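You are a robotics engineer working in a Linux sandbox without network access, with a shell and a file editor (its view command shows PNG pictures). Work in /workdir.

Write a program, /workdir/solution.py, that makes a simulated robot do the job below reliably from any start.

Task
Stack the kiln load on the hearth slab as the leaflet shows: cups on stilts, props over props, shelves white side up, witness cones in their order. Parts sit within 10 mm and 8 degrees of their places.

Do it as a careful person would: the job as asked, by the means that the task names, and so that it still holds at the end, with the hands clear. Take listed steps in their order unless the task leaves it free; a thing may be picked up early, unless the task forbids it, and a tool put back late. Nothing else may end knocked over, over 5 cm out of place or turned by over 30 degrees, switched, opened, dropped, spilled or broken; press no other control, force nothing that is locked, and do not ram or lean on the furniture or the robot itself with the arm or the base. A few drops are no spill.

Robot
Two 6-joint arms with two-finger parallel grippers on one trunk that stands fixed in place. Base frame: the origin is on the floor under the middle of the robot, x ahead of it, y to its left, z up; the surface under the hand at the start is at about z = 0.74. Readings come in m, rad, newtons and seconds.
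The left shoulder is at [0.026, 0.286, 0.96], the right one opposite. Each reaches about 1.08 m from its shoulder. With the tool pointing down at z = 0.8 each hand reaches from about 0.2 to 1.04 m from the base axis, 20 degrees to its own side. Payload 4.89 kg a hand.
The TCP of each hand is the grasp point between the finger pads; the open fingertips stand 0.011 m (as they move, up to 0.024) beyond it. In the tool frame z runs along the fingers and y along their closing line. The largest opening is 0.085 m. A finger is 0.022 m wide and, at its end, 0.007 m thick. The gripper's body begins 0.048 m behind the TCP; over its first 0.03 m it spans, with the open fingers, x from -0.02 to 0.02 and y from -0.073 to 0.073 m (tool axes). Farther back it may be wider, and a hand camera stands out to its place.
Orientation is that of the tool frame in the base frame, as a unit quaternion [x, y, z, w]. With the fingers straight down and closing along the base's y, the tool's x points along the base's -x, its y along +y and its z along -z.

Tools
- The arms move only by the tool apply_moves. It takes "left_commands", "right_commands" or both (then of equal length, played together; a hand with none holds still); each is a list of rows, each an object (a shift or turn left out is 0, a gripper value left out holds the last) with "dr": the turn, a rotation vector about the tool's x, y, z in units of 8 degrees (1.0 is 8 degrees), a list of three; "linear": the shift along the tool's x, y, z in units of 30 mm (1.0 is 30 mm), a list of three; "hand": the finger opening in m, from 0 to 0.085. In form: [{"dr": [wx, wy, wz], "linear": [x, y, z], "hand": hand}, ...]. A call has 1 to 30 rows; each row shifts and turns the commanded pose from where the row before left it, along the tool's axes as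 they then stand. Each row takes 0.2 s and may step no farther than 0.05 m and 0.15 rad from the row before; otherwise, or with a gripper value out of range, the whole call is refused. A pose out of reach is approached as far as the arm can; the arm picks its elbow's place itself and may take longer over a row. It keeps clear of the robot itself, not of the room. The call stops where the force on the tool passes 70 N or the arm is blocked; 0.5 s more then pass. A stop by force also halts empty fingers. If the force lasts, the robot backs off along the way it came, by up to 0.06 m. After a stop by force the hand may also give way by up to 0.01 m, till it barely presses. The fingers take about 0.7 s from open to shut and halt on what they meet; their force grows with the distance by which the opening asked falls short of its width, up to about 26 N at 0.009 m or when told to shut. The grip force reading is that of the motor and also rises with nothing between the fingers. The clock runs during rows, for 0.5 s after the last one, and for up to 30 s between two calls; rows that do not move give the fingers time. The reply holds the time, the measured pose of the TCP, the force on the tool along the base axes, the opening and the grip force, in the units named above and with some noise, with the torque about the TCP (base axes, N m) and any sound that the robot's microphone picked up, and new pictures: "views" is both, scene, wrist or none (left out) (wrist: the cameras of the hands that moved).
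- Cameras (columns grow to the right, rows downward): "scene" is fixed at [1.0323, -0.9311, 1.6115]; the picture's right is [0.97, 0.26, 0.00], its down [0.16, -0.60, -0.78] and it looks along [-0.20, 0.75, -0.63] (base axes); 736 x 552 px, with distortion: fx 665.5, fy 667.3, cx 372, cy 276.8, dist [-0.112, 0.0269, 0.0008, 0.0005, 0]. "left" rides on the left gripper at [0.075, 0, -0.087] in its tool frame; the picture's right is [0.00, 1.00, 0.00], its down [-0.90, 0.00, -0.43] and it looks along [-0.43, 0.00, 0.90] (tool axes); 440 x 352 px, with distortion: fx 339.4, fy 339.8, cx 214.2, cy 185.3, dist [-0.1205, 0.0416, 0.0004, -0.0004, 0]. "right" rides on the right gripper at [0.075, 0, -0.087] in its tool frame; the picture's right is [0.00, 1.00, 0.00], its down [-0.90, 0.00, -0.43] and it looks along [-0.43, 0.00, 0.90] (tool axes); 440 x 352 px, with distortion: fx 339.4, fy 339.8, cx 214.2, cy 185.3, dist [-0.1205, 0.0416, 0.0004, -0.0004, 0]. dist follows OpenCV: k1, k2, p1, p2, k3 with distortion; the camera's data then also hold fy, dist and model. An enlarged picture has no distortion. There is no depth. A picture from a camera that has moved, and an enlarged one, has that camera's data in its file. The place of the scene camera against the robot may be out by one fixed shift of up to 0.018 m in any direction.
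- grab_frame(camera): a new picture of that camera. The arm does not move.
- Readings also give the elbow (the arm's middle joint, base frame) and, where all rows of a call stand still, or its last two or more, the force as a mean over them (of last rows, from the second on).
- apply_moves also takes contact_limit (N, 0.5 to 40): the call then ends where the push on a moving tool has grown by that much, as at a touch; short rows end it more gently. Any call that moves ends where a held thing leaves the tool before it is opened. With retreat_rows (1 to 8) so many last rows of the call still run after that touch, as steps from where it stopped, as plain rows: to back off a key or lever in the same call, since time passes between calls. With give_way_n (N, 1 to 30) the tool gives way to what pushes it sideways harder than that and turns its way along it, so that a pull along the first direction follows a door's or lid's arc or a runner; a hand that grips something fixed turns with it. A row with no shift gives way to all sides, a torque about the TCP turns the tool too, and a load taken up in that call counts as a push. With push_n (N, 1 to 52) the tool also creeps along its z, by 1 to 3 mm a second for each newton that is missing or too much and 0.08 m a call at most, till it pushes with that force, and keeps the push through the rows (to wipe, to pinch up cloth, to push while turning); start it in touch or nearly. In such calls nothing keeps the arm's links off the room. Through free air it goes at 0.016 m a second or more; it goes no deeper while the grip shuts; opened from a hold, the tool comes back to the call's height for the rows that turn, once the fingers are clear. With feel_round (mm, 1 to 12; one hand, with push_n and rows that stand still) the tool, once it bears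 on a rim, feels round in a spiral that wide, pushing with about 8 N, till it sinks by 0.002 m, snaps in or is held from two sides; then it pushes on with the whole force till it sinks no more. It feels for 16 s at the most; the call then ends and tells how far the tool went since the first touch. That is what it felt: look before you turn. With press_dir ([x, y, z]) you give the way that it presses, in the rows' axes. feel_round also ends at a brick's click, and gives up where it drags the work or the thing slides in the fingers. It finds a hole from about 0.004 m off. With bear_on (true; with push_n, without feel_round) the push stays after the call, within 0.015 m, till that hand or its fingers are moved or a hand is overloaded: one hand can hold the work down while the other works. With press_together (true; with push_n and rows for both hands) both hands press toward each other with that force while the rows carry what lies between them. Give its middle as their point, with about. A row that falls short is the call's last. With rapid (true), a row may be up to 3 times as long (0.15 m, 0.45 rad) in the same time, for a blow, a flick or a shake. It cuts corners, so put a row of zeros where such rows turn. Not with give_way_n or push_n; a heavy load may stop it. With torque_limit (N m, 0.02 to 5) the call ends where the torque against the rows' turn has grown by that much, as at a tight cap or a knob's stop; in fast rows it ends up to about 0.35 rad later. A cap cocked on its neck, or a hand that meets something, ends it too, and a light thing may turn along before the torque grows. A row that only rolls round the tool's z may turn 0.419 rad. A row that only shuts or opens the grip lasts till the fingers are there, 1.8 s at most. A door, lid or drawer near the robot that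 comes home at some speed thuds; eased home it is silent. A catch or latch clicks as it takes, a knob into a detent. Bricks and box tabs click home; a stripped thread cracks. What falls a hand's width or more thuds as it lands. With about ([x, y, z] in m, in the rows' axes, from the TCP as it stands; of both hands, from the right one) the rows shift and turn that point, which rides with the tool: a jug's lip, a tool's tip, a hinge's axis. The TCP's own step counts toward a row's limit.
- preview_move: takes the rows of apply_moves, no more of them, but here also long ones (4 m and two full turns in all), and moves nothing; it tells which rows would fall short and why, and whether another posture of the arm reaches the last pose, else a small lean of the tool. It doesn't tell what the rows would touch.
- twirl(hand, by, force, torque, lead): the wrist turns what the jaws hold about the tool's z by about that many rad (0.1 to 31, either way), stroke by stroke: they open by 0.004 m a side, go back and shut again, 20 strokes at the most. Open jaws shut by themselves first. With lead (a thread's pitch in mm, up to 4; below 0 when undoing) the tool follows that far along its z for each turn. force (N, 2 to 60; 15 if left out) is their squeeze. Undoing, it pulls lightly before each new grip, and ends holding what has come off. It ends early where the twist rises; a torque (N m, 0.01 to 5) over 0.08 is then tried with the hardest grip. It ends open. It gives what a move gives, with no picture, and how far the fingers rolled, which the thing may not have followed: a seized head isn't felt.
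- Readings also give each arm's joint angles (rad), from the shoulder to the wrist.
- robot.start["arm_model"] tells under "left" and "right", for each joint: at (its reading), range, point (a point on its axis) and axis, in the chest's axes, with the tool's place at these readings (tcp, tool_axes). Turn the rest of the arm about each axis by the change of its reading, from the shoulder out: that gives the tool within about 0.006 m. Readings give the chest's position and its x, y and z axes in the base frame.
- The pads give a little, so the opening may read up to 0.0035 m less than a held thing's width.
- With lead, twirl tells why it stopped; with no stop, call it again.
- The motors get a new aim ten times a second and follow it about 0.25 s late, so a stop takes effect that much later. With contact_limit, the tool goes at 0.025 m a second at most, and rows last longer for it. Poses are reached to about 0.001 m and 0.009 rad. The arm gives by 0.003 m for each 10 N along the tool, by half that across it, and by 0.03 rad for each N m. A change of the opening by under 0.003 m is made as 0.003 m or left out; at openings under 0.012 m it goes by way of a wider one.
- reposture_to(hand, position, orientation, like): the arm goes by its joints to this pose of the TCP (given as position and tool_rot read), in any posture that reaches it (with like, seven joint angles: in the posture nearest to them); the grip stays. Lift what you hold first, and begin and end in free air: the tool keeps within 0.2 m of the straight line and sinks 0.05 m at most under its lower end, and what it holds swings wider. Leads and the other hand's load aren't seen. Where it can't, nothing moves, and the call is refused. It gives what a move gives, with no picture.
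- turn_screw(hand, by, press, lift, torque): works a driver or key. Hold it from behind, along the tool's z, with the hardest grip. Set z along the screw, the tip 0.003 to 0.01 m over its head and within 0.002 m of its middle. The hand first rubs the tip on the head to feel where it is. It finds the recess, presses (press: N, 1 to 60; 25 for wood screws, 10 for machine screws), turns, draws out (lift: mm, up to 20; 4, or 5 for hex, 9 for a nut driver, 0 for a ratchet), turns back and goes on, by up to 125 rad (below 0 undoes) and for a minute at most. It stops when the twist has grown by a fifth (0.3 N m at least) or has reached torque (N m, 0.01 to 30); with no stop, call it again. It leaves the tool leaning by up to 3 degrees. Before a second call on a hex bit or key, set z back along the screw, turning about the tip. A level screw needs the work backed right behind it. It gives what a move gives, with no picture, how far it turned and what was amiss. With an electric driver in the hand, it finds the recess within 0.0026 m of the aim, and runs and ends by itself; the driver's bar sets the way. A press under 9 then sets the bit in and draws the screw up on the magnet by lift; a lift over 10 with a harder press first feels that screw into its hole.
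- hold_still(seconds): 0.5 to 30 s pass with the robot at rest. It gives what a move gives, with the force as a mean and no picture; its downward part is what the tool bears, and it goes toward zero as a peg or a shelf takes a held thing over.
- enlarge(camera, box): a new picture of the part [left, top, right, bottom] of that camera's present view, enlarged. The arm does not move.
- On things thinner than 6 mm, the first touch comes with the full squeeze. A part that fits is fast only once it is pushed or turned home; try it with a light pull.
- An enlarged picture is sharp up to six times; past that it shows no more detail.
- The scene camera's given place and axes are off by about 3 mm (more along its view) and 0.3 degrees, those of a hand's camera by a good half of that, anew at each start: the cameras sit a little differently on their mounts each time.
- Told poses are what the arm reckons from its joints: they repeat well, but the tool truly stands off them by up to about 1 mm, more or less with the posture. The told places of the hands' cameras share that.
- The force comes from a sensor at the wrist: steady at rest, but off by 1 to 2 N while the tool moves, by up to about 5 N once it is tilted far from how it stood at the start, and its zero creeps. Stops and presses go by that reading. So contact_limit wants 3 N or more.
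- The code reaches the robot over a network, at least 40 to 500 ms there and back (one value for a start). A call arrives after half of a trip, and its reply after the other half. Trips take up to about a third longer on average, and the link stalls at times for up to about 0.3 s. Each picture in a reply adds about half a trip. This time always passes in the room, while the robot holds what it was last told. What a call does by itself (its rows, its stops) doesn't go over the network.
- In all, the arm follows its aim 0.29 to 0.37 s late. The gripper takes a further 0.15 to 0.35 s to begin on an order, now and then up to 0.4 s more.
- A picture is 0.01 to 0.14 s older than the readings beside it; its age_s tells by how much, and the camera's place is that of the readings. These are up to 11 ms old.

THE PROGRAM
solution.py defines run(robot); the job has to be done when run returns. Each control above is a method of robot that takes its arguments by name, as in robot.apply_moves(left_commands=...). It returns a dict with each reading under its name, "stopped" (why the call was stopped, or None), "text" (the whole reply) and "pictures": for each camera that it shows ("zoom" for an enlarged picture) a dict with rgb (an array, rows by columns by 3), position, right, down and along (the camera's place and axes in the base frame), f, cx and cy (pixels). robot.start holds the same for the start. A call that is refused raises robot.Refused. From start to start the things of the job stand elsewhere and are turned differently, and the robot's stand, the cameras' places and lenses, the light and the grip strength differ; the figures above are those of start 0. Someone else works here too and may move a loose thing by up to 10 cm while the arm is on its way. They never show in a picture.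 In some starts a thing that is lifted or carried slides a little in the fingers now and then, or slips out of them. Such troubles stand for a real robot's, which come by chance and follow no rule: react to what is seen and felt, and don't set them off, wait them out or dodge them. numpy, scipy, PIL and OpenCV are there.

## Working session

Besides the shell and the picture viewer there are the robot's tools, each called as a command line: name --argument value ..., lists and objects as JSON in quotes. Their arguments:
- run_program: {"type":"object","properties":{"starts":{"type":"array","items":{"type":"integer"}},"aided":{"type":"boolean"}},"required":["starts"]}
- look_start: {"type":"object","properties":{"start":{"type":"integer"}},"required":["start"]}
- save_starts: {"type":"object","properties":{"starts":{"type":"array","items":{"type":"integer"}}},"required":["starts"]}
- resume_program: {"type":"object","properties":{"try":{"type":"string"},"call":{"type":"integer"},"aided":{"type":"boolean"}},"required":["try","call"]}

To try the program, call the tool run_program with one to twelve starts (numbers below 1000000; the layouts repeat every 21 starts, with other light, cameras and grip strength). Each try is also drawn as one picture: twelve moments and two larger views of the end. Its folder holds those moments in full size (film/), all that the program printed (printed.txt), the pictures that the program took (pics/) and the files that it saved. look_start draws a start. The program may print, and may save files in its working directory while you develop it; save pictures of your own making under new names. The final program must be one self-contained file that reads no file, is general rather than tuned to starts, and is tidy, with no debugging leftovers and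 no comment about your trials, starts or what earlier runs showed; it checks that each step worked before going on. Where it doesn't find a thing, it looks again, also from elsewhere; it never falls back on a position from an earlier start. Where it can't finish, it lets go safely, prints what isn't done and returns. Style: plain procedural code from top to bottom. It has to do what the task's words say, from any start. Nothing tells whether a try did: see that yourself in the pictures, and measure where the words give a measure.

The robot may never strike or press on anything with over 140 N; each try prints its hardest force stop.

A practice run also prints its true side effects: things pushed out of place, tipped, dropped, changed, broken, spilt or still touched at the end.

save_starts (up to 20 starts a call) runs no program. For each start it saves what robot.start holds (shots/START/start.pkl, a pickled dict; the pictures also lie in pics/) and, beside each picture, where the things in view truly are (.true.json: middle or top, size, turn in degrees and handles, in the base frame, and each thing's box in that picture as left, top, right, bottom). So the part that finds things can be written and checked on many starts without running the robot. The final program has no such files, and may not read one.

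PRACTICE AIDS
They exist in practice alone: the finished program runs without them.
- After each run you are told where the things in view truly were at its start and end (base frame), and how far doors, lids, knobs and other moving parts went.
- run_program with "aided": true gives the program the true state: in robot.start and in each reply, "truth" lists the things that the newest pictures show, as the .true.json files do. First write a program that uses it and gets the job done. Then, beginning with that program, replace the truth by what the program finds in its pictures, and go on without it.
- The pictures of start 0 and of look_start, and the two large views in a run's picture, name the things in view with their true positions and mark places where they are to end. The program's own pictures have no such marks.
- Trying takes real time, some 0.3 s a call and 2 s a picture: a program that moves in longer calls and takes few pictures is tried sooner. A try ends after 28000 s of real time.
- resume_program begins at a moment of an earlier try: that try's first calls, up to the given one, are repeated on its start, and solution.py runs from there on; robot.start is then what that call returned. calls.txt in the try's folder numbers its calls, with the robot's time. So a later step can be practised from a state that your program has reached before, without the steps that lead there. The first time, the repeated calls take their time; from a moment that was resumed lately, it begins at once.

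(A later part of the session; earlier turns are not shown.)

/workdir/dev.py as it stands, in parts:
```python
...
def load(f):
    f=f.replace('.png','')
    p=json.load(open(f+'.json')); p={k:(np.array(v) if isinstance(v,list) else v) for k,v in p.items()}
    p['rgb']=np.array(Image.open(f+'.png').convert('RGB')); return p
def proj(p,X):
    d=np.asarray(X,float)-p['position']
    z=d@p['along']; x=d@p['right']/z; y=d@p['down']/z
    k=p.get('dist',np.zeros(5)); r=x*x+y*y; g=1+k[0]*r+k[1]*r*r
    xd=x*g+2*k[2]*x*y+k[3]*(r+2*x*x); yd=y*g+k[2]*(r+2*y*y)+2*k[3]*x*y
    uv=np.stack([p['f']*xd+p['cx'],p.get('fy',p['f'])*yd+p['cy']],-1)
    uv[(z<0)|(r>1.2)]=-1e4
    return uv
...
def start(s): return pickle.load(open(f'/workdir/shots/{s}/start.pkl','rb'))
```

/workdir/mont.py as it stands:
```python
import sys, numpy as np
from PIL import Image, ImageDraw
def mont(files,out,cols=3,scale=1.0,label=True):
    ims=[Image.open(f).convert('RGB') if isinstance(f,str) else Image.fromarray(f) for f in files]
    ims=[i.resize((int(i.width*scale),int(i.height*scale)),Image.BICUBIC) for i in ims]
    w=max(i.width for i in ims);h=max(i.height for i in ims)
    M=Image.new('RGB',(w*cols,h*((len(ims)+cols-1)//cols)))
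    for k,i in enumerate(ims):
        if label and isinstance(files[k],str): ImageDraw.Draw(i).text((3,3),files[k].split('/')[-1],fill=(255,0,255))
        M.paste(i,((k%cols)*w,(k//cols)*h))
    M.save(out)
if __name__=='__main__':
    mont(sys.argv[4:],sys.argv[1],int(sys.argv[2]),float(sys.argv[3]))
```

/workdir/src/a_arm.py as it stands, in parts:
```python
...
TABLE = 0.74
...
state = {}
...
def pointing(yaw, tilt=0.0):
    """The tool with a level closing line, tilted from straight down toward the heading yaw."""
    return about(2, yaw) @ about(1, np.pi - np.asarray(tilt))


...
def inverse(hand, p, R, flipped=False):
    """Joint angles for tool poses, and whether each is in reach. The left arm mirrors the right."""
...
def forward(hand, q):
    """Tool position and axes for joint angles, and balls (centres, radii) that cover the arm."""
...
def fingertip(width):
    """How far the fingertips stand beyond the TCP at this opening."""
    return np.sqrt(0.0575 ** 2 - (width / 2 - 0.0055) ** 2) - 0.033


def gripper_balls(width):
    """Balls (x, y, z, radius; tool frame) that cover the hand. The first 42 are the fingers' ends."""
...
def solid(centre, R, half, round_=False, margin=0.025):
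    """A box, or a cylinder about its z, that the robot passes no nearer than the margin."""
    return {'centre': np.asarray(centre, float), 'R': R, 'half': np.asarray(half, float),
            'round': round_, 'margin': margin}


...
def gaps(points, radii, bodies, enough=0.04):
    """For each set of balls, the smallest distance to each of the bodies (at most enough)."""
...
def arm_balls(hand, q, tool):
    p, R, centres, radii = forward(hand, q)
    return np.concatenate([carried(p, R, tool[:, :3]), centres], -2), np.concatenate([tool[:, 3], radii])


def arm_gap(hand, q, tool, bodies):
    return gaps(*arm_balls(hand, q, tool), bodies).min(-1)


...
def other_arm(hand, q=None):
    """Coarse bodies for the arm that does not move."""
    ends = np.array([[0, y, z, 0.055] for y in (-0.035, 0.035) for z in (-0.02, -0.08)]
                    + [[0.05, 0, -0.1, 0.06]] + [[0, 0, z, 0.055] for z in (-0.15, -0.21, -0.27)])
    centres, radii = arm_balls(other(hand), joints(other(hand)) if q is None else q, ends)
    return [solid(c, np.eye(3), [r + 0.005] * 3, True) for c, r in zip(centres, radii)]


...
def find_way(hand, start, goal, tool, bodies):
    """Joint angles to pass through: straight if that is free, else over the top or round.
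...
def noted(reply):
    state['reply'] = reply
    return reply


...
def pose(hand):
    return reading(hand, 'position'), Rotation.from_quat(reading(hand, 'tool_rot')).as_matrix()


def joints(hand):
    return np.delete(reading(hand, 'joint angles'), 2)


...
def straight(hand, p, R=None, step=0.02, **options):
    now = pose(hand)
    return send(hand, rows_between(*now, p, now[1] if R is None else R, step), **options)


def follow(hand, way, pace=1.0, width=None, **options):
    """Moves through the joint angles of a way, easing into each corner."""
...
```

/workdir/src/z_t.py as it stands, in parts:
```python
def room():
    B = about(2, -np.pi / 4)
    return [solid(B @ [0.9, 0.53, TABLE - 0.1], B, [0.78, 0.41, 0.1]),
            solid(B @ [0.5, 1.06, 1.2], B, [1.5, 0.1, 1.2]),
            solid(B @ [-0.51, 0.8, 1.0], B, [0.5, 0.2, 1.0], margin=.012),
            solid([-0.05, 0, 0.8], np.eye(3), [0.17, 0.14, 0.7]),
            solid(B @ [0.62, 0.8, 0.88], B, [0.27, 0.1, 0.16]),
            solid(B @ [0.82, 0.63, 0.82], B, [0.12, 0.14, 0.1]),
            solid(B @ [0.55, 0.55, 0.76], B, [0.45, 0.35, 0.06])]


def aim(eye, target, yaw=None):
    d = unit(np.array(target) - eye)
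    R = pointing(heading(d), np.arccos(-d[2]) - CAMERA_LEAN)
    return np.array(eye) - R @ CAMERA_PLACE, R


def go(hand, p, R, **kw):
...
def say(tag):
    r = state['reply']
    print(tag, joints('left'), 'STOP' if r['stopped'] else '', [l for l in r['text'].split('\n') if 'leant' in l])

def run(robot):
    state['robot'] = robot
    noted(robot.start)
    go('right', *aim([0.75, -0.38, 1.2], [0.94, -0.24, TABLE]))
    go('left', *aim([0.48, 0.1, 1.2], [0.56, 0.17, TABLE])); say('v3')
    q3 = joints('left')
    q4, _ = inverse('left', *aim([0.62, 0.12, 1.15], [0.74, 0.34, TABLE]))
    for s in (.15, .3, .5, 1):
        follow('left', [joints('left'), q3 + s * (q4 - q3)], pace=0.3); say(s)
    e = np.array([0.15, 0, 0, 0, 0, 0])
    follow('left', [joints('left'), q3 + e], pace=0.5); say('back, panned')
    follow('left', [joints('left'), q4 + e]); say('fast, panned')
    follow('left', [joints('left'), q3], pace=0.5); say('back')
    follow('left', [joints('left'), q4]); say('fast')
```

run_program --starts '[18,0]'

```text
start 18: the program ran to its end; ended at 26 s after 10 calls; force stops 0; side effects: none; picture: runs/013_start18/film.png
truly, at the start (base frame, m): hearth slab middle [0.848, -0.005, 0.755], turned -36.0 degrees; tall kiln prop middle [0.713, 0.177, 0.772], turned 155.0 degrees; short kiln prop middle [0.775, -0.125, 0.765], turned 138.0 degrees; tall kiln prop middle [0.759, 0.152, 0.772], turned 101.0 degrees; short kiln prop middle [0.804, 0.32, 0.765], turned 143.0 degrees; tall kiln prop middle [0.74, 0.083, 0.772], turned 117.0 degrees; short kiln prop middle [0.624, 0.015, 0.765], turned 160.0 degrees; kiln stilt middle [0.584, -0.061, 0.746], turned -137.0 degrees; chalky espresso cup middle [0.684, 0.309, 0.761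], turned -24.0 degrees; kiln stilt middle [0.47, 0.129, 0.746], turned 140.0 degrees; chalky espresso cup middle [0.616, 0.205, 0.761], turned -152.0 degrees; kiln shelf middle [1.051, -0.164, 0.826], turned 135.0 degrees; kiln shelf middle [1.093, -0.189, 0.826], turned 135.0 degrees; cone holder middle [0.816, -0.26, 0.746], turned -28.0 degrees; witness cone middle [0.782, -0.192, 0.76], turned 85.0 degrees; witness cone middle [0.686, -0.144, 0.76], turned 135.0 degrees
truly, at the end (base frame, m): hearth slab middle [0.848, -0.005, 0.755], turned -36.0 degrees; tall kiln prop middle [0.713, 0.177, 0.772], turned 155.0 degrees; short kiln prop middle [0.775, -0.125, 0.765], turned 138.0 degrees; tall kiln prop middle [0.759, 0.152, 0.772], turned 101.0 degrees; short kiln prop middle [0.804, 0.32, 0.765], turned 143.0 degrees; tall kiln prop middle [0.74, 0.083, 0.772], turned 117.0 degrees; short kiln prop middle [0.624, 0.015, 0.765], turned 160.0 degrees; kiln stilt middle [0.584, -0.061, 0.746], turned -137.0 degrees; chalky espresso cup middle [0.684, 0.309, 0.761], turned -24.0 degrees; kiln stilt middle [0.47, 0.129, 0.746], turned 140.0 degrees; chalky espresso cup middle [0.616, 0.205, 0.761], turned -152.0 degrees; kiln shelf middle [1.051, -0.164, 0.826], turned 135.0 degrees; kiln shelf middle [1.093, -0.189, 0.826], turned 135.0 degrees; cone holder middle [0.816, -0.26, 0.746], turned -28.0 degrees; witness cone middle [0.782, -0.192, 0.76], turned 85.0 degrees; witness cone middle [0.686, -0.144, 0.76], turned 135.0 degrees
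v3 [0.22  0.126 1.532 1.527 1.396 0.927]  []
0.15 [0.216 0.155 1.51  1.562 1.438 0.974]  ['the left forearm leant on something, up to 20 N']
0.3 [0.209 0.185 1.487 1.59  1.475 1.026]  ['the left forearm leant on something, up to 41 N']
0.5 [0.201 0.227 1.459 1.635 1.532 1.094]  ['the left forearm leant on something, up to 38 N']
1 [0.188 0.326 1.381 1.738 1.672 1.257]  []
back, panned [0.37  0.127 1.534 1.529 1.4   0.927]  []
fast, panned [0.335 0.325 1.382 1.738 1.663 1.257]  []
back [0.223 0.126 1.532 1.529 1.4   0.93 ]  []
fast [0.187 0.326 1.381 1.737 1.667 1.26 ]  ['the left forearm leant on something, up to 20 N']

start 0: the program ran to its end; ended at 22 s after 10 calls; force stops 0; side effects: none; picture: runs/013_start0/film.png
truly, at the start (base frame, m): hearth slab middle [0.806, 0.039, 0.755], turned -46.0 degrees; tall kiln prop middle [0.677, 0.266, 0.772], turned 133.0 degrees; short kiln prop middle [0.731, 0.203, 0.765], turned 157.0 degrees; tall kiln prop middle [0.745, 0.379, 0.772], turned 122.0 degrees; short kiln prop middle [0.671, 0.178, 0.765], turned 41.0 degrees; tall kiln prop middle [0.566, 0.27, 0.772], turned 167.0 degrees; short kiln prop middle [0.673, -0.029, 0.765], turned 67.0 degrees; kiln stilt middle [0.627, 0.126, 0.746], turned -160.0 degrees; chalky espresso cup middle [0.648, 0.346, 0.761], turned 104.0 degrees; kiln stilt middle [0.539, 0.092, 0.746], turned 114.0 degrees; chalky espresso cup middle [0.744, -0.095, 0.761], turned -66.0 degrees; kiln shelf middle [0.994, -0.11, 0.826], turned 135.0 degrees; kiln shelf middle [1.028, -0.144, 0.826], turned 135.0 degrees; cone holder middle [0.572, -0.092, 0.746], turned 107.0 degrees; witness cone middle [0.936, -0.315, 0.76], turned 172.0 degrees; witness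 cone middle [0.832, -0.219, 0.76], turned -96.0 degrees
truly, at the end (base frame, m): hearth slab middle [0.806, 0.039, 0.755], turned -46.0 degrees; tall kiln prop middle [0.677, 0.266, 0.772], turned 133.0 degrees; short kiln prop middle [0.731, 0.203, 0.765], turned 157.0 degrees; tall kiln prop middle [0.745, 0.379, 0.772], turned 122.0 degrees; short kiln prop middle [0.671, 0.178, 0.765], turned 41.0 degrees; tall kiln prop middle [0.566, 0.27, 0.772], turned 167.0 degrees; short kiln prop middle [0.673, -0.029, 0.765], turned 67.0 degrees; kiln stilt middle [0.627, 0.126, 0.746], turned -160.0 degrees; chalky espresso cup middle [0.648, 0.346, 0.761], turned 104.0 degrees; kiln stilt middle [0.539, 0.092, 0.746], turned 114.0 degrees; chalky espresso cup middle [0.744, -0.095, 0.761], turned -66.0 degrees; kiln shelf middle [0.994, -0.11, 0.826], turned 135.0 degrees; kiln shelf middle [1.028, -0.144, 0.826], turned 135.0 degrees; cone holder middle [0.572, -0.092, 0.746], turned 107.0 degrees; witness cone middle [0.936, -0.315, 0.76], turned 172.0 degrees; witness cone middle [0.832, -0.219, 0.76], turned -96.0 degrees
v3 [0.222 0.124 1.532 1.531 1.396 0.929]  []
0.15 [0.216 0.154 1.51  1.559 1.435 0.981]  []
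0.3 [0.211 0.187 1.484 1.592 1.478 1.025]  []
0.5 [0.208 0.222 1.463 1.642 1.538 1.094]  []
1 [0.188 0.325 1.381 1.738 1.672 1.258]  []
back, panned [0.374 0.127 1.529 1.531 1.398 0.935]  []
fast, panned [0.339 0.325 1.384 1.744 1.669 1.253]  []
back [0.222 0.12  1.536 1.536 1.396 0.934]  []
fast [0.187 0.33  1.375 1.73  1.669 1.253]  []
```

```bash
cd /workdir; python3 - <<'E'
s=open('src/z_survey_test.py').read()
s=s[:s.index('def run(robot)')]+'''def say():
    r = state['reply']
    l = [l for l in r['text'].split('\\n') if 'leant' in l]
    return ('S' if r['stopped'] else '') + (l[0].split()[-2] if l else '-')

def run(robot):
    state['robot'] = robot
    noted(robot.start)
    print(robot.start['pictures']['scene']['position'])
    go('right', *aim([0.75, -0.38, 1.2], [0.94, -0.24, TABLE]))
    go('left', *aim([0.48, 0.1, 1.2], [0.56, 0.17, TABLE]))
    q3 = joints('left')
    q4, _ = inverse('left', *aim([0.62, 0.12, 1.15], [0.74, 0.34, TABLE]))
    for name, e in (('base', [0, 0, 0, 0, 0, 0]), ('pan+.02', [0.02, 0, 0, 0, 0, 0]), ('pan-.02', [-0.02, 0, 0, 0, 0, 0]), ('low', [0, 0, .1, .1, 0, 0]), ('lower', [0, 0, .25, .25, 0, 0]), ('high', [0, 0, -.1, -.1, 0, 0]), ('wrist', [0, 0, 0, -.4, 0, 0])):
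        e = np.array(e)
        follow('left', [joints('left'), joints('left') + [.1, 0, 0, 0, 0, 0], q3 + e + [.1, 0, 0, 0, 0, 0], q3 + e], pace=0.5)
        out = [say()]
        for s in (.15, .3, .45, .6, .8, 1):
            follow('left', [joints('left'), q3 + e + s * (q4 - q3)], pace=0.3); out.append(say())
        print(name, out)
'''
open('src/z_t.py','w').write(s)
E
cat src/a_arm.py src/z_t.py > solution.py
```

```text
(no output)
```

run_program --starts '[18,39]'

```text
start 18: the program ran to its end; ended at 128 s after 51 calls; force stops 0; side effects: none; picture: runs/014_start18/film.png
truly, at the start (base frame, m): hearth slab middle [0.848, -0.005, 0.755], turned -36.0 degrees; tall kiln prop middle [0.713, 0.177, 0.772], turned 155.0 degrees; short kiln prop middle [0.775, -0.125, 0.765], turned 138.0 degrees; tall kiln prop middle [0.759, 0.152, 0.772], turned 101.0 degrees; short kiln prop middle [0.804, 0.32, 0.765], turned 143.0 degrees; tall kiln prop middle [0.74, 0.083, 0.772], turned 117.0 degrees; short kiln prop middle [0.624, 0.015, 0.765], turned 160.0 degrees; kiln stilt middle [0.584, -0.061, 0.746], turned -137.0 degrees; chalky espresso cup middle [0.684, 0.309, 0.761], turned -24.0 degrees; kiln stilt middle [0.47, 0.129, 0.746], turned 140.0 degrees; chalky espresso cup middle [0.616, 0.205, 0.761], turned -152.0 degrees; kiln shelf middle [1.051, -0.164, 0.826], turned 135.0 degrees; kiln shelf middle [1.093, -0.189, 0.826], turned 135.0 degrees; cone holder middle [0.816, -0.26, 0.746], turned -28.0 degrees; witness cone middle [0.782, -0.192, 0.76], turned 85.0 degrees; witness cone middle [0.686, -0.144, 0.76], turned 135.0 degrees
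truly, at the end (base frame, m): hearth slab middle [0.848, -0.005, 0.755], turned -36.0 degrees; tall kiln prop middle [0.713, 0.177, 0.772], turned 155.0 degrees; short kiln prop middle [0.775, -0.125, 0.765], turned 138.0 degrees; tall kiln prop middle [0.759, 0.152, 0.772], turned 101.0 degrees; short kiln prop middle [0.804, 0.32, 0.765], turned 143.0 degrees; tall kiln prop middle [0.74, 0.083, 0.772], turned 117.0 degrees; short kiln prop middle [0.624, 0.015, 0.765], turned 160.0 degrees; kiln stilt middle [0.584, -0.061, 0.746], turned -137.0 degrees; chalky espresso cup middle [0.684, 0.309, 0.761], turned -24.0 degrees; kiln stilt middle [0.47, 0.129, 0.746], turned 140.0 degrees; chalky espresso cup middle [0.616, 0.205, 0.761], turned -152.0 degrees; kiln shelf middle [1.051, -0.164, 0.826], turned 135.0 degrees; kiln shelf middle [1.093, -0.189, 0.826], turned 135.0 degrees; cone holder middle [0.816, -0.26, 0.746], turned -28.0 degrees; witness cone middle [0.782, -0.192, 0.76], turned 85.0 degrees; witness cone middle [0.686, -0.144, 0.76], turned 135.0 degrees
[0.2623 0.0556 1.6234]
base ['-', '15', '23', '15', '-', '-', '-']
pan+.02 ['-', '-', '-', '-', '-', '-', '-']
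pan-.02 ['S74', 'S79', 'S74', '48', 'S60', '-', '-']
low ['-', '12', '50', '50', '12', '-', '-']
lower ['-', '7', '54', 'S59', '34', '29', '-']
high ['-', '12', '21', '8', '-', '-', '-']
wrist ['-', '28', '47', '13', '-', '-', '-']

start 39: the program ran to its end; ended at 117 s after 51 calls; force stops 0; side effects: none; picture: runs/014_start39/film.png
truly, at the start (base frame, m): hearth slab middle [0.848, -0.005, 0.755], turned -36.0 degrees; tall kiln prop middle [0.713, 0.177, 0.772], turned 156.0 degrees; short kiln prop middle [0.775, -0.125, 0.765], turned 138.0 degrees; tall kiln prop middle [0.759, 0.152, 0.772], turned 101.0 degrees; short kiln prop middle [0.804, 0.321, 0.765], turned 143.0 degrees; tall kiln prop middle [0.739, 0.083, 0.772], turned 117.0 degrees; short kiln prop middle [0.624, 0.015, 0.765], turned 160.0 degrees; kiln stilt middle [0.584, -0.06, 0.746], turned -137.0 degrees; chalky espresso cup middle [0.684, 0.31, 0.761], turned -24.0 degrees; kiln stilt middle [0.469, 0.129, 0.746], turned 140.0 degrees; chalky espresso cup middle [0.616, 0.205, 0.761], turned -152.0 degrees; kiln shelf middle [1.051, -0.164, 0.826], turned 135.0 degrees; kiln shelf middle [1.093, -0.188, 0.826], turned 135.0 degrees; cone holder middle [0.816, -0.259, 0.746], turned -28.0 degrees; witness cone middle [0.782, -0.191, 0.76], turned 85.0 degrees; witness cone middle [0.686, -0.144, 0.76], turned 135.0 degrees
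truly, at the end (base frame, m): hearth slab middle [0.848, -0.005, 0.755], turned -36.0 degrees; tall kiln prop middle [0.713, 0.177, 0.772], turned 156.0 degrees; short kiln prop middle [0.775, -0.125, 0.765], turned 138.0 degrees; tall kiln prop middle [0.759, 0.152, 0.772], turned 101.0 degrees; short kiln prop middle [0.804, 0.321, 0.765], turned 143.0 degrees; tall kiln prop middle [0.739, 0.083, 0.772], turned 117.0 degrees; short kiln prop middle [0.624, 0.015, 0.765], turned 160.0 degrees; kiln stilt middle [0.584, -0.06, 0.746], turned -137.0 degrees; chalky espresso cup middle [0.684, 0.31, 0.761], turned -24.0 degrees; kiln stilt middle [0.469, 0.129, 0.746], turned 140.0 degrees; chalky espresso cup middle [0.616, 0.205, 0.761], turned -152.0 degrees; kiln shelf middle [1.051, -0.164, 0.826], turned 135.0 degrees; kiln shelf middle [1.093, -0.188, 0.826], turned 135.0 degrees; cone holder middle [0.816, -0.259, 0.746], turned -28.0 degrees; witness cone middle [0.782, -0.191, 0.76], turned 85.0 degrees; witness cone middle [0.686, -0.144, 0.76], turned 135.0 degrees
[ 1.0748 -0.68    1.3985]
base ['-', '21', '35', '29', '-', '-', '-']
pan+.02 ['-', '-', '-', '-', '-', '-', '-']
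pan-.02 ['S75', 'S77', 'S78', 'S63', '-', '-', '-']
low ['-', '14', '35', '50', '10', '-', '-']
lower ['-', '14', 'S70', '46', 'S66', '-', '-']
high ['10', '26', '33', '6', '-', '-', '-']
wrist ['13', '44', '63', '33', '-', '-', '-']
```

```bash
cd /workdir; python3 - <<'E'
s=open('src/z_survey_test.py').read()
s=s[:s.index('def run(robot)')]+'''def run(robot):
    state['robot'] = robot
    noted(robot.start)
    q = joints('left')
    follow('left', [q, np.array([0.35, q[1], q[2], 1.8, 1.57, 0.3]), np.array([0.35, -0.9, 2.0, 1.2, 1.57, 0.3])])
    for z in (1.25, 0.95):
        out = []
        for x in (0.40, 0.44, 0.48, 0.52, 0.56, 0.60):
            R = pointing(np.radians(80), np.radians(80))
            q, ok = inverse('right', np.array([x, 0.30, z]), R)
            way = find_way('right', joints('right'), q, gripper_balls(0), room() + other_arm('right')) if ok else None
            if way is None:
                out.append((x, 'no way')); continue
            follow('right', way, width=0.0)
            y = 0.56
            while not inverse('right', np.array([x, y, z]), R)[1]:
                y -= 0.01
            r = straight('right', np.array([x, y, z]), R, step=0.01, contact_limit=4)
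            p = pose('right')[0] + R[:, 2] * fingertip(0)
            out.append((p.round(3).tolist()[:2], (r['stopped'] or '')[28:60]))
            straight('right', np.array([x, 0.30, z]), R, step=0.03)
        print(z, out)
'''
open('src/z_t.py','w').write(s)
E
cat src/a_arm.py src/z_t.py > solution.py; python3 -c "
import solution as S, numpy as np
print(S.forward('left',np.array([0.35, -0.9, 2.0, 1.2, 1.57, 0.3]))[0])
for z in (1.25,.95):
  for x in (.4,.6):
    for y in (.3,.5): print(S.inverse('right',np.array([x,y,z]),S.pointing(np.radians(80), np.radians(80))))"
```

```text
[0.14559121 0.24590324 1.17118633]
(array([ 0.78179546,  0.41754466,  1.55758205,  3.33338112,  0.96700785,
       -0.1219168 ]), np.True_)
(array([ 0.97962818,  0.87561818,  0.79327   ,  3.04920052,  1.16087441,
       -0.07669601]), np.True_)
(array([ 0.57806664,  0.706281  ,  1.09129895,  3.1159181 ,  0.76868511,
       -0.18334717]), np.True_)
(array([ 0.78301326,  1.29114224,  0.        ,  2.64957353,  0.96819827,
       -0.12160499]), np.False_)
(array([ 0.78179546,  0.88506315,  1.7097817 ,  3.95309925,  0.96700785,
       -0.1219168 ]), np.True_)
(array([ 0.97962818,  1.19074881,  0.98775966,  3.55882082,  1.16087441,
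       -0.07669601]), np.True_)
(array([ 0.57806664,  1.06948266,  1.25778502,  3.64560583,  0.76868511,
       -0.18334717]), np.True_)
(array([ 0.78301326,  1.65119877,  0.        ,  3.00963006,  0.96819827,
       -0.12160499]), np.False_)
```

run_program --starts '[18,0]'

```text
start 18: the program ran to its end; ended at 32 s after 7 calls; force stops 0; side effects: none; picture: runs/015_start18/film.png
truly, at the start (base frame, m): hearth slab middle [0.848, -0.005, 0.755], turned -36.0 degrees; tall kiln prop middle [0.713, 0.177, 0.772], turned 155.0 degrees; short kiln prop middle [0.775, -0.125, 0.765], turned 138.0 degrees; tall kiln prop middle [0.759, 0.152, 0.772], turned 101.0 degrees; short kiln prop middle [0.804, 0.32, 0.765], turned 143.0 degrees; tall kiln prop middle [0.74, 0.083, 0.772], turned 117.0 degrees; short kiln prop middle [0.624, 0.015, 0.765], turned 160.0 degrees; kiln stilt middle [0.584, -0.061, 0.746], turned -137.0 degrees; chalky espresso cup middle [0.684, 0.309, 0.761], turned -24.0 degrees; kiln stilt middle [0.47, 0.129, 0.746], turned 140.0 degrees; chalky espresso cup middle [0.616, 0.205, 0.761], turned -152.0 degrees; kiln shelf middle [1.051, -0.164, 0.826], turned 135.0 degrees; kiln shelf middle [1.093, -0.189, 0.826], turned 135.0 degrees; cone holder middle [0.816, -0.26, 0.746], turned -28.0 degrees; witness cone middle [0.782, -0.192, 0.76], turned 85.0 degrees; witness cone middle [0.686, -0.144, 0.76], turned 135.0 degrees
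truly, at the end (base frame, m): hearth slab middle [0.848, -0.005, 0.755], turned -36.0 degrees; tall kiln prop middle [0.713, 0.177, 0.772], turned 155.0 degrees; short kiln prop middle [0.775, -0.125, 0.765], turned 138.0 degrees; tall kiln prop middle [0.759, 0.152, 0.772], turned 101.0 degrees; short kiln prop middle [0.804, 0.32, 0.765], turned 143.0 degrees; tall kiln prop middle [0.74, 0.083, 0.772], turned 117.0 degrees; kiln stilt middle [0.584, -0.061, 0.746], turned -137.0 degrees; chalky espresso cup middle [0.684, 0.309, 0.761], turned -24.0 degrees; kiln stilt middle [0.47, 0.129, 0.746], turned 140.0 degrees; chalky espresso cup middle [0.616, 0.205, 0.761], turned -152.0 degrees; kiln shelf middle [1.051, -0.164, 0.826], turned 135.0 degrees; kiln shelf middle [1.093, -0.189, 0.826], turned 135.0 degrees; cone holder middle [0.816, -0.26, 0.746], turned -28.0 degrees; witness cone middle [0.782, -0.192, 0.76], turned 85.0 degrees; witness cone middle [0.97, -0.34, 0.76], turned -152.0 degrees; terracotta salt dish middle [0.656, -0.089, 0.751], turned 116.0 degrees
1.25 [(0.4, 'no way'), (0.44, 'no way'), (0.48, 'no way'), (0.52, 'no way'), (0.56, 'no way'), ([0.605, 0.473], '')]
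0.95 [(0.4, 'no way'), (0.44, 'no way'), (0.48, 'no way'), (0.52, 'no way'), (0.56, 'no way'), ([0.604, 0.514], '')]

start 0: the program ran to its end; ended at 30 s after 7 calls; force stops 0; side effects: none; picture: runs/015_start0/film.png
truly, at the start (base frame, m): hearth slab middle [0.806, 0.039, 0.755], turned -46.0 degrees; tall kiln prop middle [0.677, 0.266, 0.772], turned 133.0 degrees; short kiln prop middle [0.731, 0.203, 0.765], turned 157.0 degrees; tall kiln prop middle [0.745, 0.379, 0.772], turned 122.0 degrees; short kiln prop middle [0.671, 0.178, 0.765], turned 41.0 degrees; tall kiln prop middle [0.566, 0.27, 0.772], turned 167.0 degrees; short kiln prop middle [0.673, -0.029, 0.765], turned 67.0 degrees; kiln stilt middle [0.627, 0.126, 0.746], turned -160.0 degrees; chalky espresso cup middle [0.648, 0.346, 0.761], turned 104.0 degrees; kiln stilt middle [0.539, 0.092, 0.746], turned 114.0 degrees; chalky espresso cup middle [0.744, -0.095, 0.761], turned -66.0 degrees; kiln shelf middle [0.994, -0.11, 0.826], turned 135.0 degrees; kiln shelf middle [1.028, -0.144, 0.826], turned 135.0 degrees; cone holder middle [0.572, -0.092, 0.746], turned 107.0 degrees; witness cone middle [0.936, -0.315, 0.76], turned 172.0 degrees; witness cone middle [0.832, -0.219, 0.76], turned -96.0 degrees
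truly, at the end (base frame, m): hearth slab middle [0.806, 0.039, 0.755], turned -46.0 degrees; tall kiln prop middle [0.677, 0.266, 0.772], turned 133.0 degrees; short kiln prop middle [0.731, 0.203, 0.765], turned 157.0 degrees; tall kiln prop middle [0.745, 0.379, 0.772], turned 122.0 degrees; short kiln prop middle [0.671, 0.178, 0.765], turned 41.0 degrees; tall kiln prop middle [0.566, 0.27, 0.772], turned 167.0 degrees; short kiln prop middle [0.673, -0.029, 0.765], turned 67.0 degrees; kiln stilt middle [0.627, 0.126, 0.746], turned -160.0 degrees; chalky espresso cup middle [0.648, 0.346, 0.761], turned 104.0 degrees; kiln stilt middle [0.539, 0.092, 0.746], turned 114.0 degrees; chalky espresso cup middle [0.744, -0.095, 0.761], turned -66.0 degrees; kiln shelf middle [0.994, -0.11, 0.826], turned 135.0 degrees; kiln shelf middle [1.028, -0.144, 0.826], turned 135.0 degrees; cone holder middle [0.572, -0.092, 0.746], turned 107.0 degrees; witness cone middle [0.936, -0.315, 0.76], turned 172.0 degrees; witness cone middle [0.832, -0.219, 0.76], turned -96.0 degrees
1.25 [(0.4, 'no way'), (0.44, 'no way'), (0.48, 'no way'), (0.52, 'no way'), (0.56, 'no way'), ([0.603, 0.474], '')]
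0.95 [(0.4, 'no way'), (0.44, 'no way'), (0.48, 'no way'), (0.52, 'no way'), (0.56, 'no way'), ([0.604, 0.513], '')]
```

```bash
cd /workdir; sed -i 's/np.array(\[0.35, -0.9, 2.0, 1.2, 1.57, 0.3\])\])/np.array([0.3, -0.9, 2.0, 1.2, 1.57, 0.3]), np.array([0.0, -1.3, 2.1, 0.8, 1.57, 0.0])])/; s/np.radians(80), np.radians(80)/np.radians(90), np.radians(75)/; s/x, 0.30, z/x, 0.32, z/g' src/z_t.py; cat src/a_arm.py src/z_t.py > solution.py; python3 -c "
import solution as S, numpy as np
np.set_printoptions(precision=3,suppress=True,linewidth=200)
ql=np.array([0.0, -1.3, 2.1, 0.8, 1.57, 0.0])
print(S.forward('left',ql)[0], S.gaps(*S.arm_balls('left',ql,S.gripper_balls(.085)),S.room()))
for z in (1.25,.95):
  for x in (.4,.44,.48,.52,.6):
    q,ok=S.inverse('right',np.array([x,.32,z]),S.pointing(np.radians(90), np.radians(75)))
    print(x,z,ok,S.gaps(*S.arm_balls('right',q,S.gripper_balls(0)),S.room()),S.arm_gap('right',q,S.gripper_balls(0),S.other_arm('right',ql)))"
```

```text
[0.032 0.286 1.105] [0.04 0.04 0.04 0.04 0.04 0.04 0.04]
0.4 1.25 True [ 0.04   0.04   0.04  -0.027  0.04   0.04   0.04 ] 0.04
0.44 1.25 True [ 0.04   0.04   0.04  -0.038  0.04   0.04   0.04 ] 0.04
0.48 1.25 True [ 0.04   0.04   0.04  -0.038  0.04   0.04   0.04 ] 0.04
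0.52 1.25 True [ 0.04   0.04   0.04  -0.019  0.04   0.04   0.04 ] 0.04
0.6 1.25 True [0.04  0.04  0.04  0.009 0.04  0.04  0.04 ] 0.04
0.4 0.95 True [ 0.04   0.04   0.04  -0.033  0.04   0.04   0.026] 0.04
0.44 0.95 True [ 0.04   0.04   0.04  -0.017  0.04   0.04   0.027] 0.04
0.48 0.95 True [ 0.04   0.04   0.04  -0.001  0.04   0.04   0.028] 0.04
0.52 0.95 True [ 0.04   0.04   0.04  -0.001  0.04   0.04   0.029] 0.04
0.6 0.95 True [0.04  0.04  0.04  0.005 0.04  0.04  0.031] 0.04
```

```bash
cd /workdir; sed -i 's/np.radians(90), np.radians(75)/np.radians(70), np.radians(50)/; s/for z in (1.25, 0.95)/for z in (1.15, 0.93)/' src/z_t.py; cat src/a_arm.py src/z_t.py > solution.py; python3 -c "
import solution as S, numpy as np
np.set_printoptions(precision=3,suppress=True,linewidth=200)
ql=np.array([0.0, -1.3, 2.1, 0.8, 1.57, 0.0])
for z in (1.15,.93):
  for x in (.4,.44,.48,.52,.6):
    q,ok=S.inverse('right',np.array([x,.32,z]),S.pointing(np.radians(70), np.radians(50)))
    print(x,z,ok,S.gaps(*S.arm_balls('right',q,S.gripper_balls(0)),S.room()),S.arm_gap('right',q,S.gripper_balls(0),S.other_arm('right',ql)))"
```

```text
0.4 1.15 True [ 0.04  0.04  0.04 -0.02  0.04  0.04  0.04] 0.04
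0.44 1.15 True [ 0.04   0.04   0.04  -0.032  0.04   0.04   0.04 ] 0.04
0.48 1.15 True [ 0.04   0.04   0.04  -0.044  0.04   0.04   0.04 ] 0.04
0.52 1.15 True [ 0.04   0.04   0.04  -0.056  0.04   0.04   0.04 ] 0.04
0.6 1.15 True [ 0.04   0.04   0.04  -0.017  0.04   0.04   0.04 ] 0.04
0.4 0.93 True [ 0.04   0.04   0.04  -0.079  0.04   0.04   0.04 ] 0.04
0.44 0.93 True [ 0.04   0.04   0.04  -0.058  0.04   0.04   0.04 ] 0.04
0.48 0.93 True [ 0.04   0.04   0.04  -0.037  0.04   0.04   0.04 ] 0.04
0.52 0.93 True [ 0.04   0.04   0.04  -0.037  0.04   0.04   0.04 ] 0.04
0.6 0.93 True [ 0.04   0.04   0.04  -0.011  0.04   0.04   0.04 ] 0.04
```

run_program --starts '[18]'

```text
start 18: the program ran to its end; ended at 5 s after 1 calls; force stops 0; side effects: none; picture: runs/016_start18/film.png
truly, at the start (base frame, m): hearth slab middle [0.848, -0.005, 0.755], turned -36.0 degrees; tall kiln prop middle [0.713, 0.177, 0.772], turned 155.0 degrees; short kiln prop middle [0.775, -0.125, 0.765], turned 138.0 degrees; tall kiln prop middle [0.759, 0.152, 0.772], turned 101.0 degrees; short kiln prop middle [0.804, 0.32, 0.765], turned 143.0 degrees; tall kiln prop middle [0.74, 0.083, 0.772], turned 117.0 degrees; short kiln prop middle [0.624, 0.015, 0.765], turned 160.0 degrees; kiln stilt middle [0.584, -0.061, 0.746], turned -137.0 degrees; chalky espresso cup middle [0.684, 0.309, 0.761], turned -24.0 degrees; kiln stilt middle [0.47, 0.129, 0.746], turned 140.0 degrees; chalky espresso cup middle [0.616, 0.205, 0.761], turned -152.0 degrees; kiln shelf middle [1.051, -0.164, 0.826], turned 135.0 degrees; kiln shelf middle [1.093, -0.189, 0.826], turned 135.0 degrees; cone holder middle [0.816, -0.26, 0.746], turned -28.0 degrees; witness cone middle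 [0.782, -0.192, 0.76], turned 85.0 degrees; witness cone middle [0.686, -0.144, 0.76], turned 135.0 degrees
truly, at the end (base frame, m): hearth slab middle [0.848, -0.005, 0.755], turned -36.0 degrees; tall kiln prop middle [0.713, 0.177, 0.772], turned 155.0 degrees; short kiln prop middle [0.775, -0.125, 0.765], turned 138.0 degrees; tall kiln prop middle [0.759, 0.152, 0.772], turned 101.0 degrees; short kiln prop middle [0.804, 0.32, 0.765], turned 143.0 degrees; tall kiln prop middle [0.74, 0.083, 0.772], turned 117.0 degrees; short kiln prop middle [0.624, 0.015, 0.765], turned 160.0 degrees; kiln stilt middle [0.584, -0.061, 0.746], turned -137.0 degrees; chalky espresso cup middle [0.684, 0.309, 0.761], turned -24.0 degrees; kiln stilt middle [0.47, 0.129, 0.746], turned 140.0 degrees; chalky espresso cup middle [0.616, 0.205, 0.761], turned -152.0 degrees; kiln shelf middle [1.051, -0.164, 0.826], turned 135.0 degrees; kiln shelf middle [1.093, -0.189, 0.826], turned 135.0 degrees; cone holder middle [0.816, -0.26, 0.746], turned -28.0 degrees; witness cone middle [0.782, -0.192, 0.76], turned 85.0 degrees; witness cone middle [0.686, -0.144, 0.76], turned 135.0 degrees
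1.15 [(0.4, 'no way'), (0.44, 'no way'), (0.48, 'no way'), (0.52, 'no way'), (0.56, 'no way'), (0.6, 'no way')]
0.93 [(0.4, 'no way'), (0.44, 'no way'), (0.48, 'no way'), (0.52, 'no way'), (0.56, 'no way'), (0.6, 'no way')]
```

```bash
cd /workdir; python3 - <<'E'
s=open('src/z_survey_test.py').read()
s=s[:s.index('def run(robot)')]+'''def run(robot):
    state['robot'] = robot
    noted(robot.start)
    go('right', *aim([0.55, -0.3, 1.2], [0.62, -0.3, TABLE]))
    for q in ([0.0, 0.3, 1.4, 1.7, 0.5, -1.57], [0.0, 0.3, 1.4, 0.3, 0.5, -2.4], [-0.3, -0.2, 1.9, 0.3, 0.3, -2.4]):
        follow('right', [joints('right'), np.array(q)], views='wrist', width=0.085)
        print(pose('right'))
'''
open('src/z_t2.py','w').write(s)
E
cat src/a_arm.py src/z_t2.py > solution.py; python3 -c "
import solution as S, numpy as np
np.set_printoptions(precision=3,suppress=True,linewidth=200)
for eye,t in (([.55,-.25,1.15],[0,0,1.15]),([.3,-.45,1.2],[0,0,1.2]),([.5,-.1,1.1],[0,0,1.1]),([.6,-.4,1.1],[0,0,1.1])):
  p,R=S.aim(eye,t)
  for f in (False,True):
    q,ok=S.inverse('right',p,R,f); print(eye,f,q,ok,S.gaps(*S.arm_balls('right',q,S.gripper_balls(.085)),S.room()))"
```

```text
[0.55, -0.25, 1.15] False [-0.015  0.357  1.176  0.44   1.201 -2.956] True [0.04 0.04 0.04 0.04 0.04 0.04 0.04]
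[0.55, -0.25, 1.15] True [-0.015  0.642  1.199  3.891 -1.201  0.185] True [0.04 0.04 0.04 0.04 0.04 0.04 0.04]
[0.3, -0.45, 1.2] False [-0.808 -0.328  1.74   0.291  1.413 -3.066] False [0.04  0.04  0.04  0.007 0.04  0.04  0.04 ]
[0.3, -0.45, 1.2] True [-0.808 -0.068  2.004  3.956 -1.413  0.076] True [0.04 0.04 0.04 0.04 0.04 0.04 0.04]
[0.5, -0.1, 1.1] False [ 0.284  0.41   1.231  0.562  1.139 -2.921] True [0.04  0.04  0.04  0.037 0.04  0.04  0.04 ]
[0.5, -0.1, 1.1] True [ 0.284  0.734  1.173  3.97  -1.139  0.22 ] True [0.04 0.04 0.04 0.04 0.04 0.04 0.04]
[0.6, -0.4, 1.1] False [-0.277  0.439  1.186  0.516  1.291 -3.005] False [0.04 0.04 0.04 0.04 0.04 0.04 0.04]
[0.6, -0.4, 1.1] True [-0.277  0.751  1.147  3.931 -1.291  0.137] True [0.04 0.04 0.04 0.04 0.04 0.04 0.04]
```

```bash
cd /workdir; python3 - <<'E'
s=open('src/z_survey_test.py').read()
s=s[:s.index('def run(robot)')]+'''def run(robot):
    state['robot'] = robot
    noted(robot.start)
    go('right', *aim([0.55, -0.22, 1.15], [0, 0, 1.15]), views='wrist')
    p, R = aim([0.55, -0.3, 1.2], [0, 0, 1.15])
    q, ok = inverse('right', p, R, True)
    r = noted(robot.reposture_to(hand='right', position=list(p), orientation=list(Rotation.from_matrix(R).as_quat()), like=list(np.insert(q, 2, 0))))
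    print(q, r['text'])
    go2 = lambda p, R: follow('right', [joints('right'), inverse('right', p, R, True)[0]], views='wrist')
    go2(*aim([0.3, -0.45, 1.2], [0, 0, 1.2]))
    print(joints('right'))
'''
open('src/z_t2.py','w').write(s)
E
cat src/a_arm.py src/z_t2.py > solution.py
```

```text
(no output)
```

run_program --starts '[0]'

```text
start 0: the program ran to its end; ended at 15 s after 3 calls; force stops 0; side effects: none; picture: runs/017_start0/film.png
truly, at the start (base frame, m): hearth slab middle [0.806, 0.039, 0.755], turned -46.0 degrees; tall kiln prop middle [0.677, 0.266, 0.772], turned 133.0 degrees; short kiln prop middle [0.731, 0.203, 0.765], turned 157.0 degrees; tall kiln prop middle [0.745, 0.379, 0.772], turned 122.0 degrees; short kiln prop middle [0.671, 0.178, 0.765], turned 41.0 degrees; tall kiln prop middle [0.566, 0.27, 0.772], turned 167.0 degrees; short kiln prop middle [0.673, -0.029, 0.765], turned 67.0 degrees; kiln stilt middle [0.627, 0.126, 0.746], turned -160.0 degrees; chalky espresso cup middle [0.648, 0.346, 0.761], turned 104.0 degrees; kiln stilt middle [0.539, 0.092, 0.746], turned 114.0 degrees; chalky espresso cup middle [0.744, -0.095, 0.761], turned -66.0 degrees; kiln shelf middle [0.994, -0.11, 0.826], turned 135.0 degrees; kiln shelf middle [1.028, -0.144, 0.826], turned 135.0 degrees; cone holder middle [0.572, -0.092, 0.746], turned 107.0 degrees; witness cone middle [0.936, -0.315, 0.76], turned 172.0 degrees; witness cone middle [0.832, -0.219, 0.76], turned -96.0 degrees
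truly, at the end (base frame, m): hearth slab middle [0.806, 0.039, 0.755], turned -46.0 degrees; tall kiln prop middle [0.677, 0.266, 0.772], turned 133.0 degrees; short kiln prop middle [0.731, 0.203, 0.765], turned 157.0 degrees; tall kiln prop middle [0.745, 0.379, 0.772], turned 122.0 degrees; short kiln prop middle [0.671, 0.178, 0.765], turned 41.0 degrees; tall kiln prop middle [0.566, 0.27, 0.772], turned 167.0 degrees; short kiln prop middle [0.673, -0.029, 0.765], turned 67.0 degrees; kiln stilt middle [0.627, 0.126, 0.746], turned -160.0 degrees; chalky espresso cup middle [0.648, 0.346, 0.761], turned 104.0 degrees; kiln stilt middle [0.539, 0.092, 0.746], turned 114.0 degrees; chalky espresso cup middle [0.744, -0.095, 0.761], turned -66.0 degrees; kiln shelf middle [0.994, -0.11, 0.826], turned 135.0 degrees; kiln shelf middle [1.028, -0.144, 0.826], turned 135.0 degrees; cone holder middle [0.572, -0.092, 0.746], turned 107.0 degrees; witness cone middle [0.936, -0.315, 0.76], turned 172.0 degrees; witness cone middle [0.832, -0.219, 0.76], turned -96.0 degrees
[-0.10589771  0.57066815  1.15404158  3.85351737 -1.23222791  0.20441846] t: 11.8
left_position: [0.4362, 0.1854, 1.0416]
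left_tool_rot: [0.0, 1.0, -0.001, -0.001]
left_force: [0.0, 0.0, 0.3]
left_ft_torque: [-0.01, 0.04, 0.0]
left_opening: 0.0853
left_grip_force: 0.0
left_joint angles: [0.25, -0.134, 0.0, 1.957, 1.82, 1.569, 0.25]
left_elbow: [0.003, 0.427, 1.3809]
right_position: [0.4514, -0.2462, 1.2215]
right_tool_rot: [0.839, -0.214, -0.486, -0.122]
right_force: [4.4, -1.7, -0.5]
right_ft_torque: [0.16, 0.38, 0.13]
right_opening: 0.0853
right_grip_force: 0.1
right_joint angles: [-0.105, 0.572, 0.0, 1.152, 3.852, -1.234, 0.208]
right_elbow: [0.2898, -0.4371, 1.3169]
chest position: [0.0001, -0.0, 0.9601]
chest axes: [[1.0, 0.0, -0.0001], [0.0, 1.0, 0.0], [0.0001, 0.0, 1.0]]
[-0.808 -0.072  2.009  3.958 -1.412  0.077]
```

```bash
cd /workdir; cat > tmp/ov.py <<'E'
import sys; sys.path.insert(0,'/workdir')
from dev import *
out=[]
def line(im,p,A,B,col,k=2):
    for u,v in (proj(p,np.linspace(A,B,1000))+.5)*k:
        if 0<=u<im.shape[1] and 0<=v<im.shape[0]: im[int(v),int(u)]=col
fs=sorted(glob.glob('runs/017_start0/pics/00[1-9]_right.png'))
for f in fs:
    p=load(f)
    im=cv2.resize(p['rgb'],None,fx=2,fy=2,interpolation=cv2.INTER_CUBIC)
    im=(255*(im/255.)**.6).astype(np.uint8)
    for z in np.arange(.8,1.51,.1):
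        line(im,p,[0,-.3,z],[0,.3,z],(255,0,255)); line(im,p,[-.3,0,z],[.3,0,z],(0,255,0))
    for y in np.arange(-.3,.31,.1): line(im,p,[0,y,.8],[0,y,1.5],(255,0,255))
    for y in np.arange(-.3,.31,.1): line(im,p,[y,0,.8],[y,0,1.5],(0,255,0))
    out.append(im[::-1,::-1].copy() if p['down'][2]>0 else im)
mont(out,'tmp/a.png',2,1.0)
E
python3 tmp/ov.py
```

```text
(no output)
```

View /workdir/tmp/a.png

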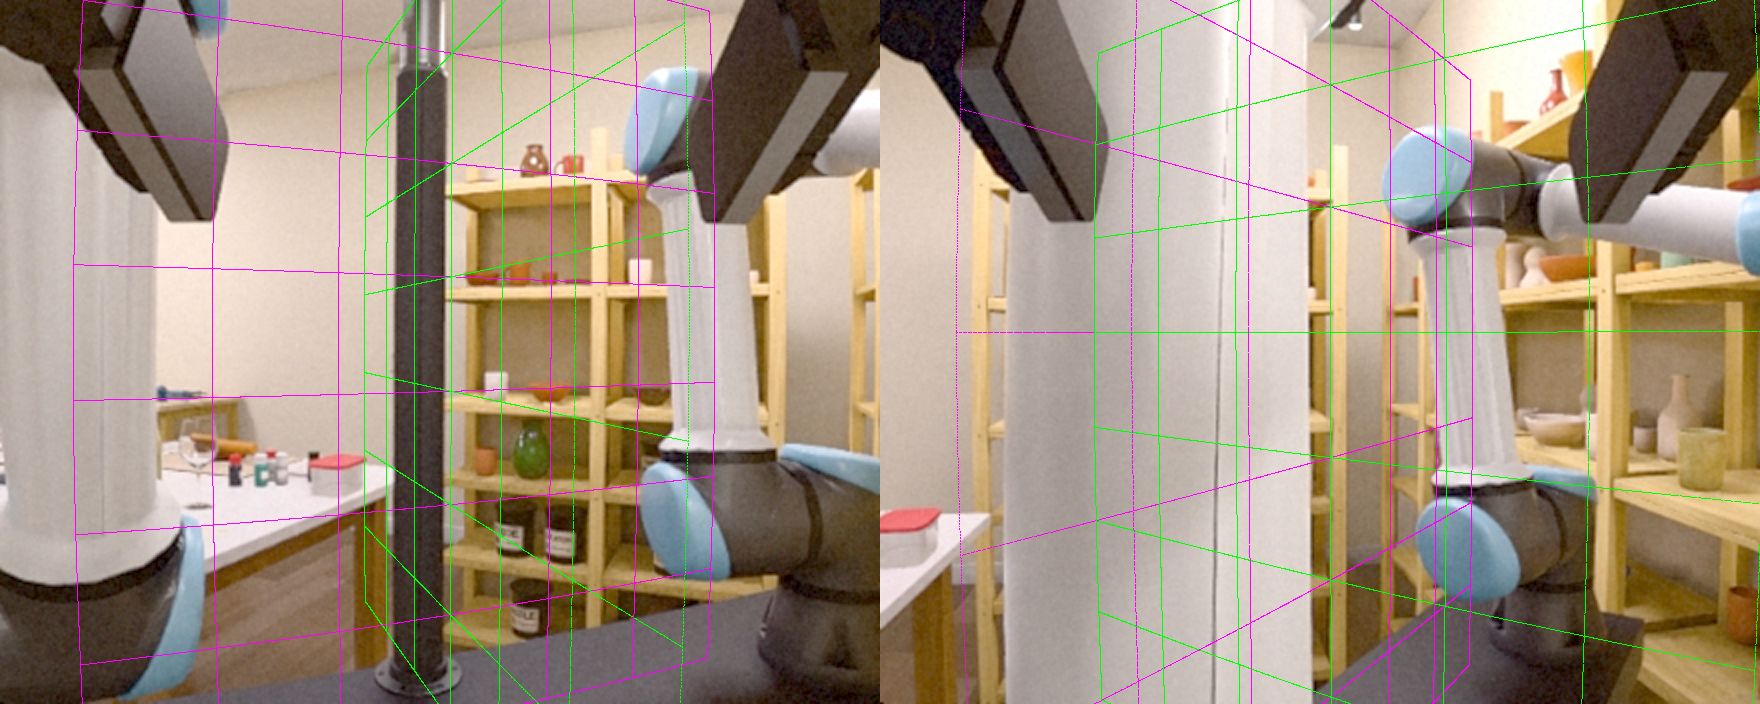

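```bash
cd /workdir; python3 - <<'E'
for f in ('src/z_t.py','src/z_survey_test.py'):
    s=open(f).read()
    s=s.replace("solid([-0.05, 0, 0.8], np.eye(3), [0.17, 0.14, 0.7]),","solid([-0.09, 0, 1.1], np.eye(3), [0.035, 0.035, 0.45], True),\n            solid([-0.05, 0, 1.65], np.eye(3), [0.12, 0.13, 0.15]),\n            solid([0.0, 0, 0.7], np.eye(3), [0.17, 0.53, 0.1]),")
    open(f,'w').write(s)
E
cat src/a_arm.py src/z_t.py > solution.py
```

```text
(no output)
```

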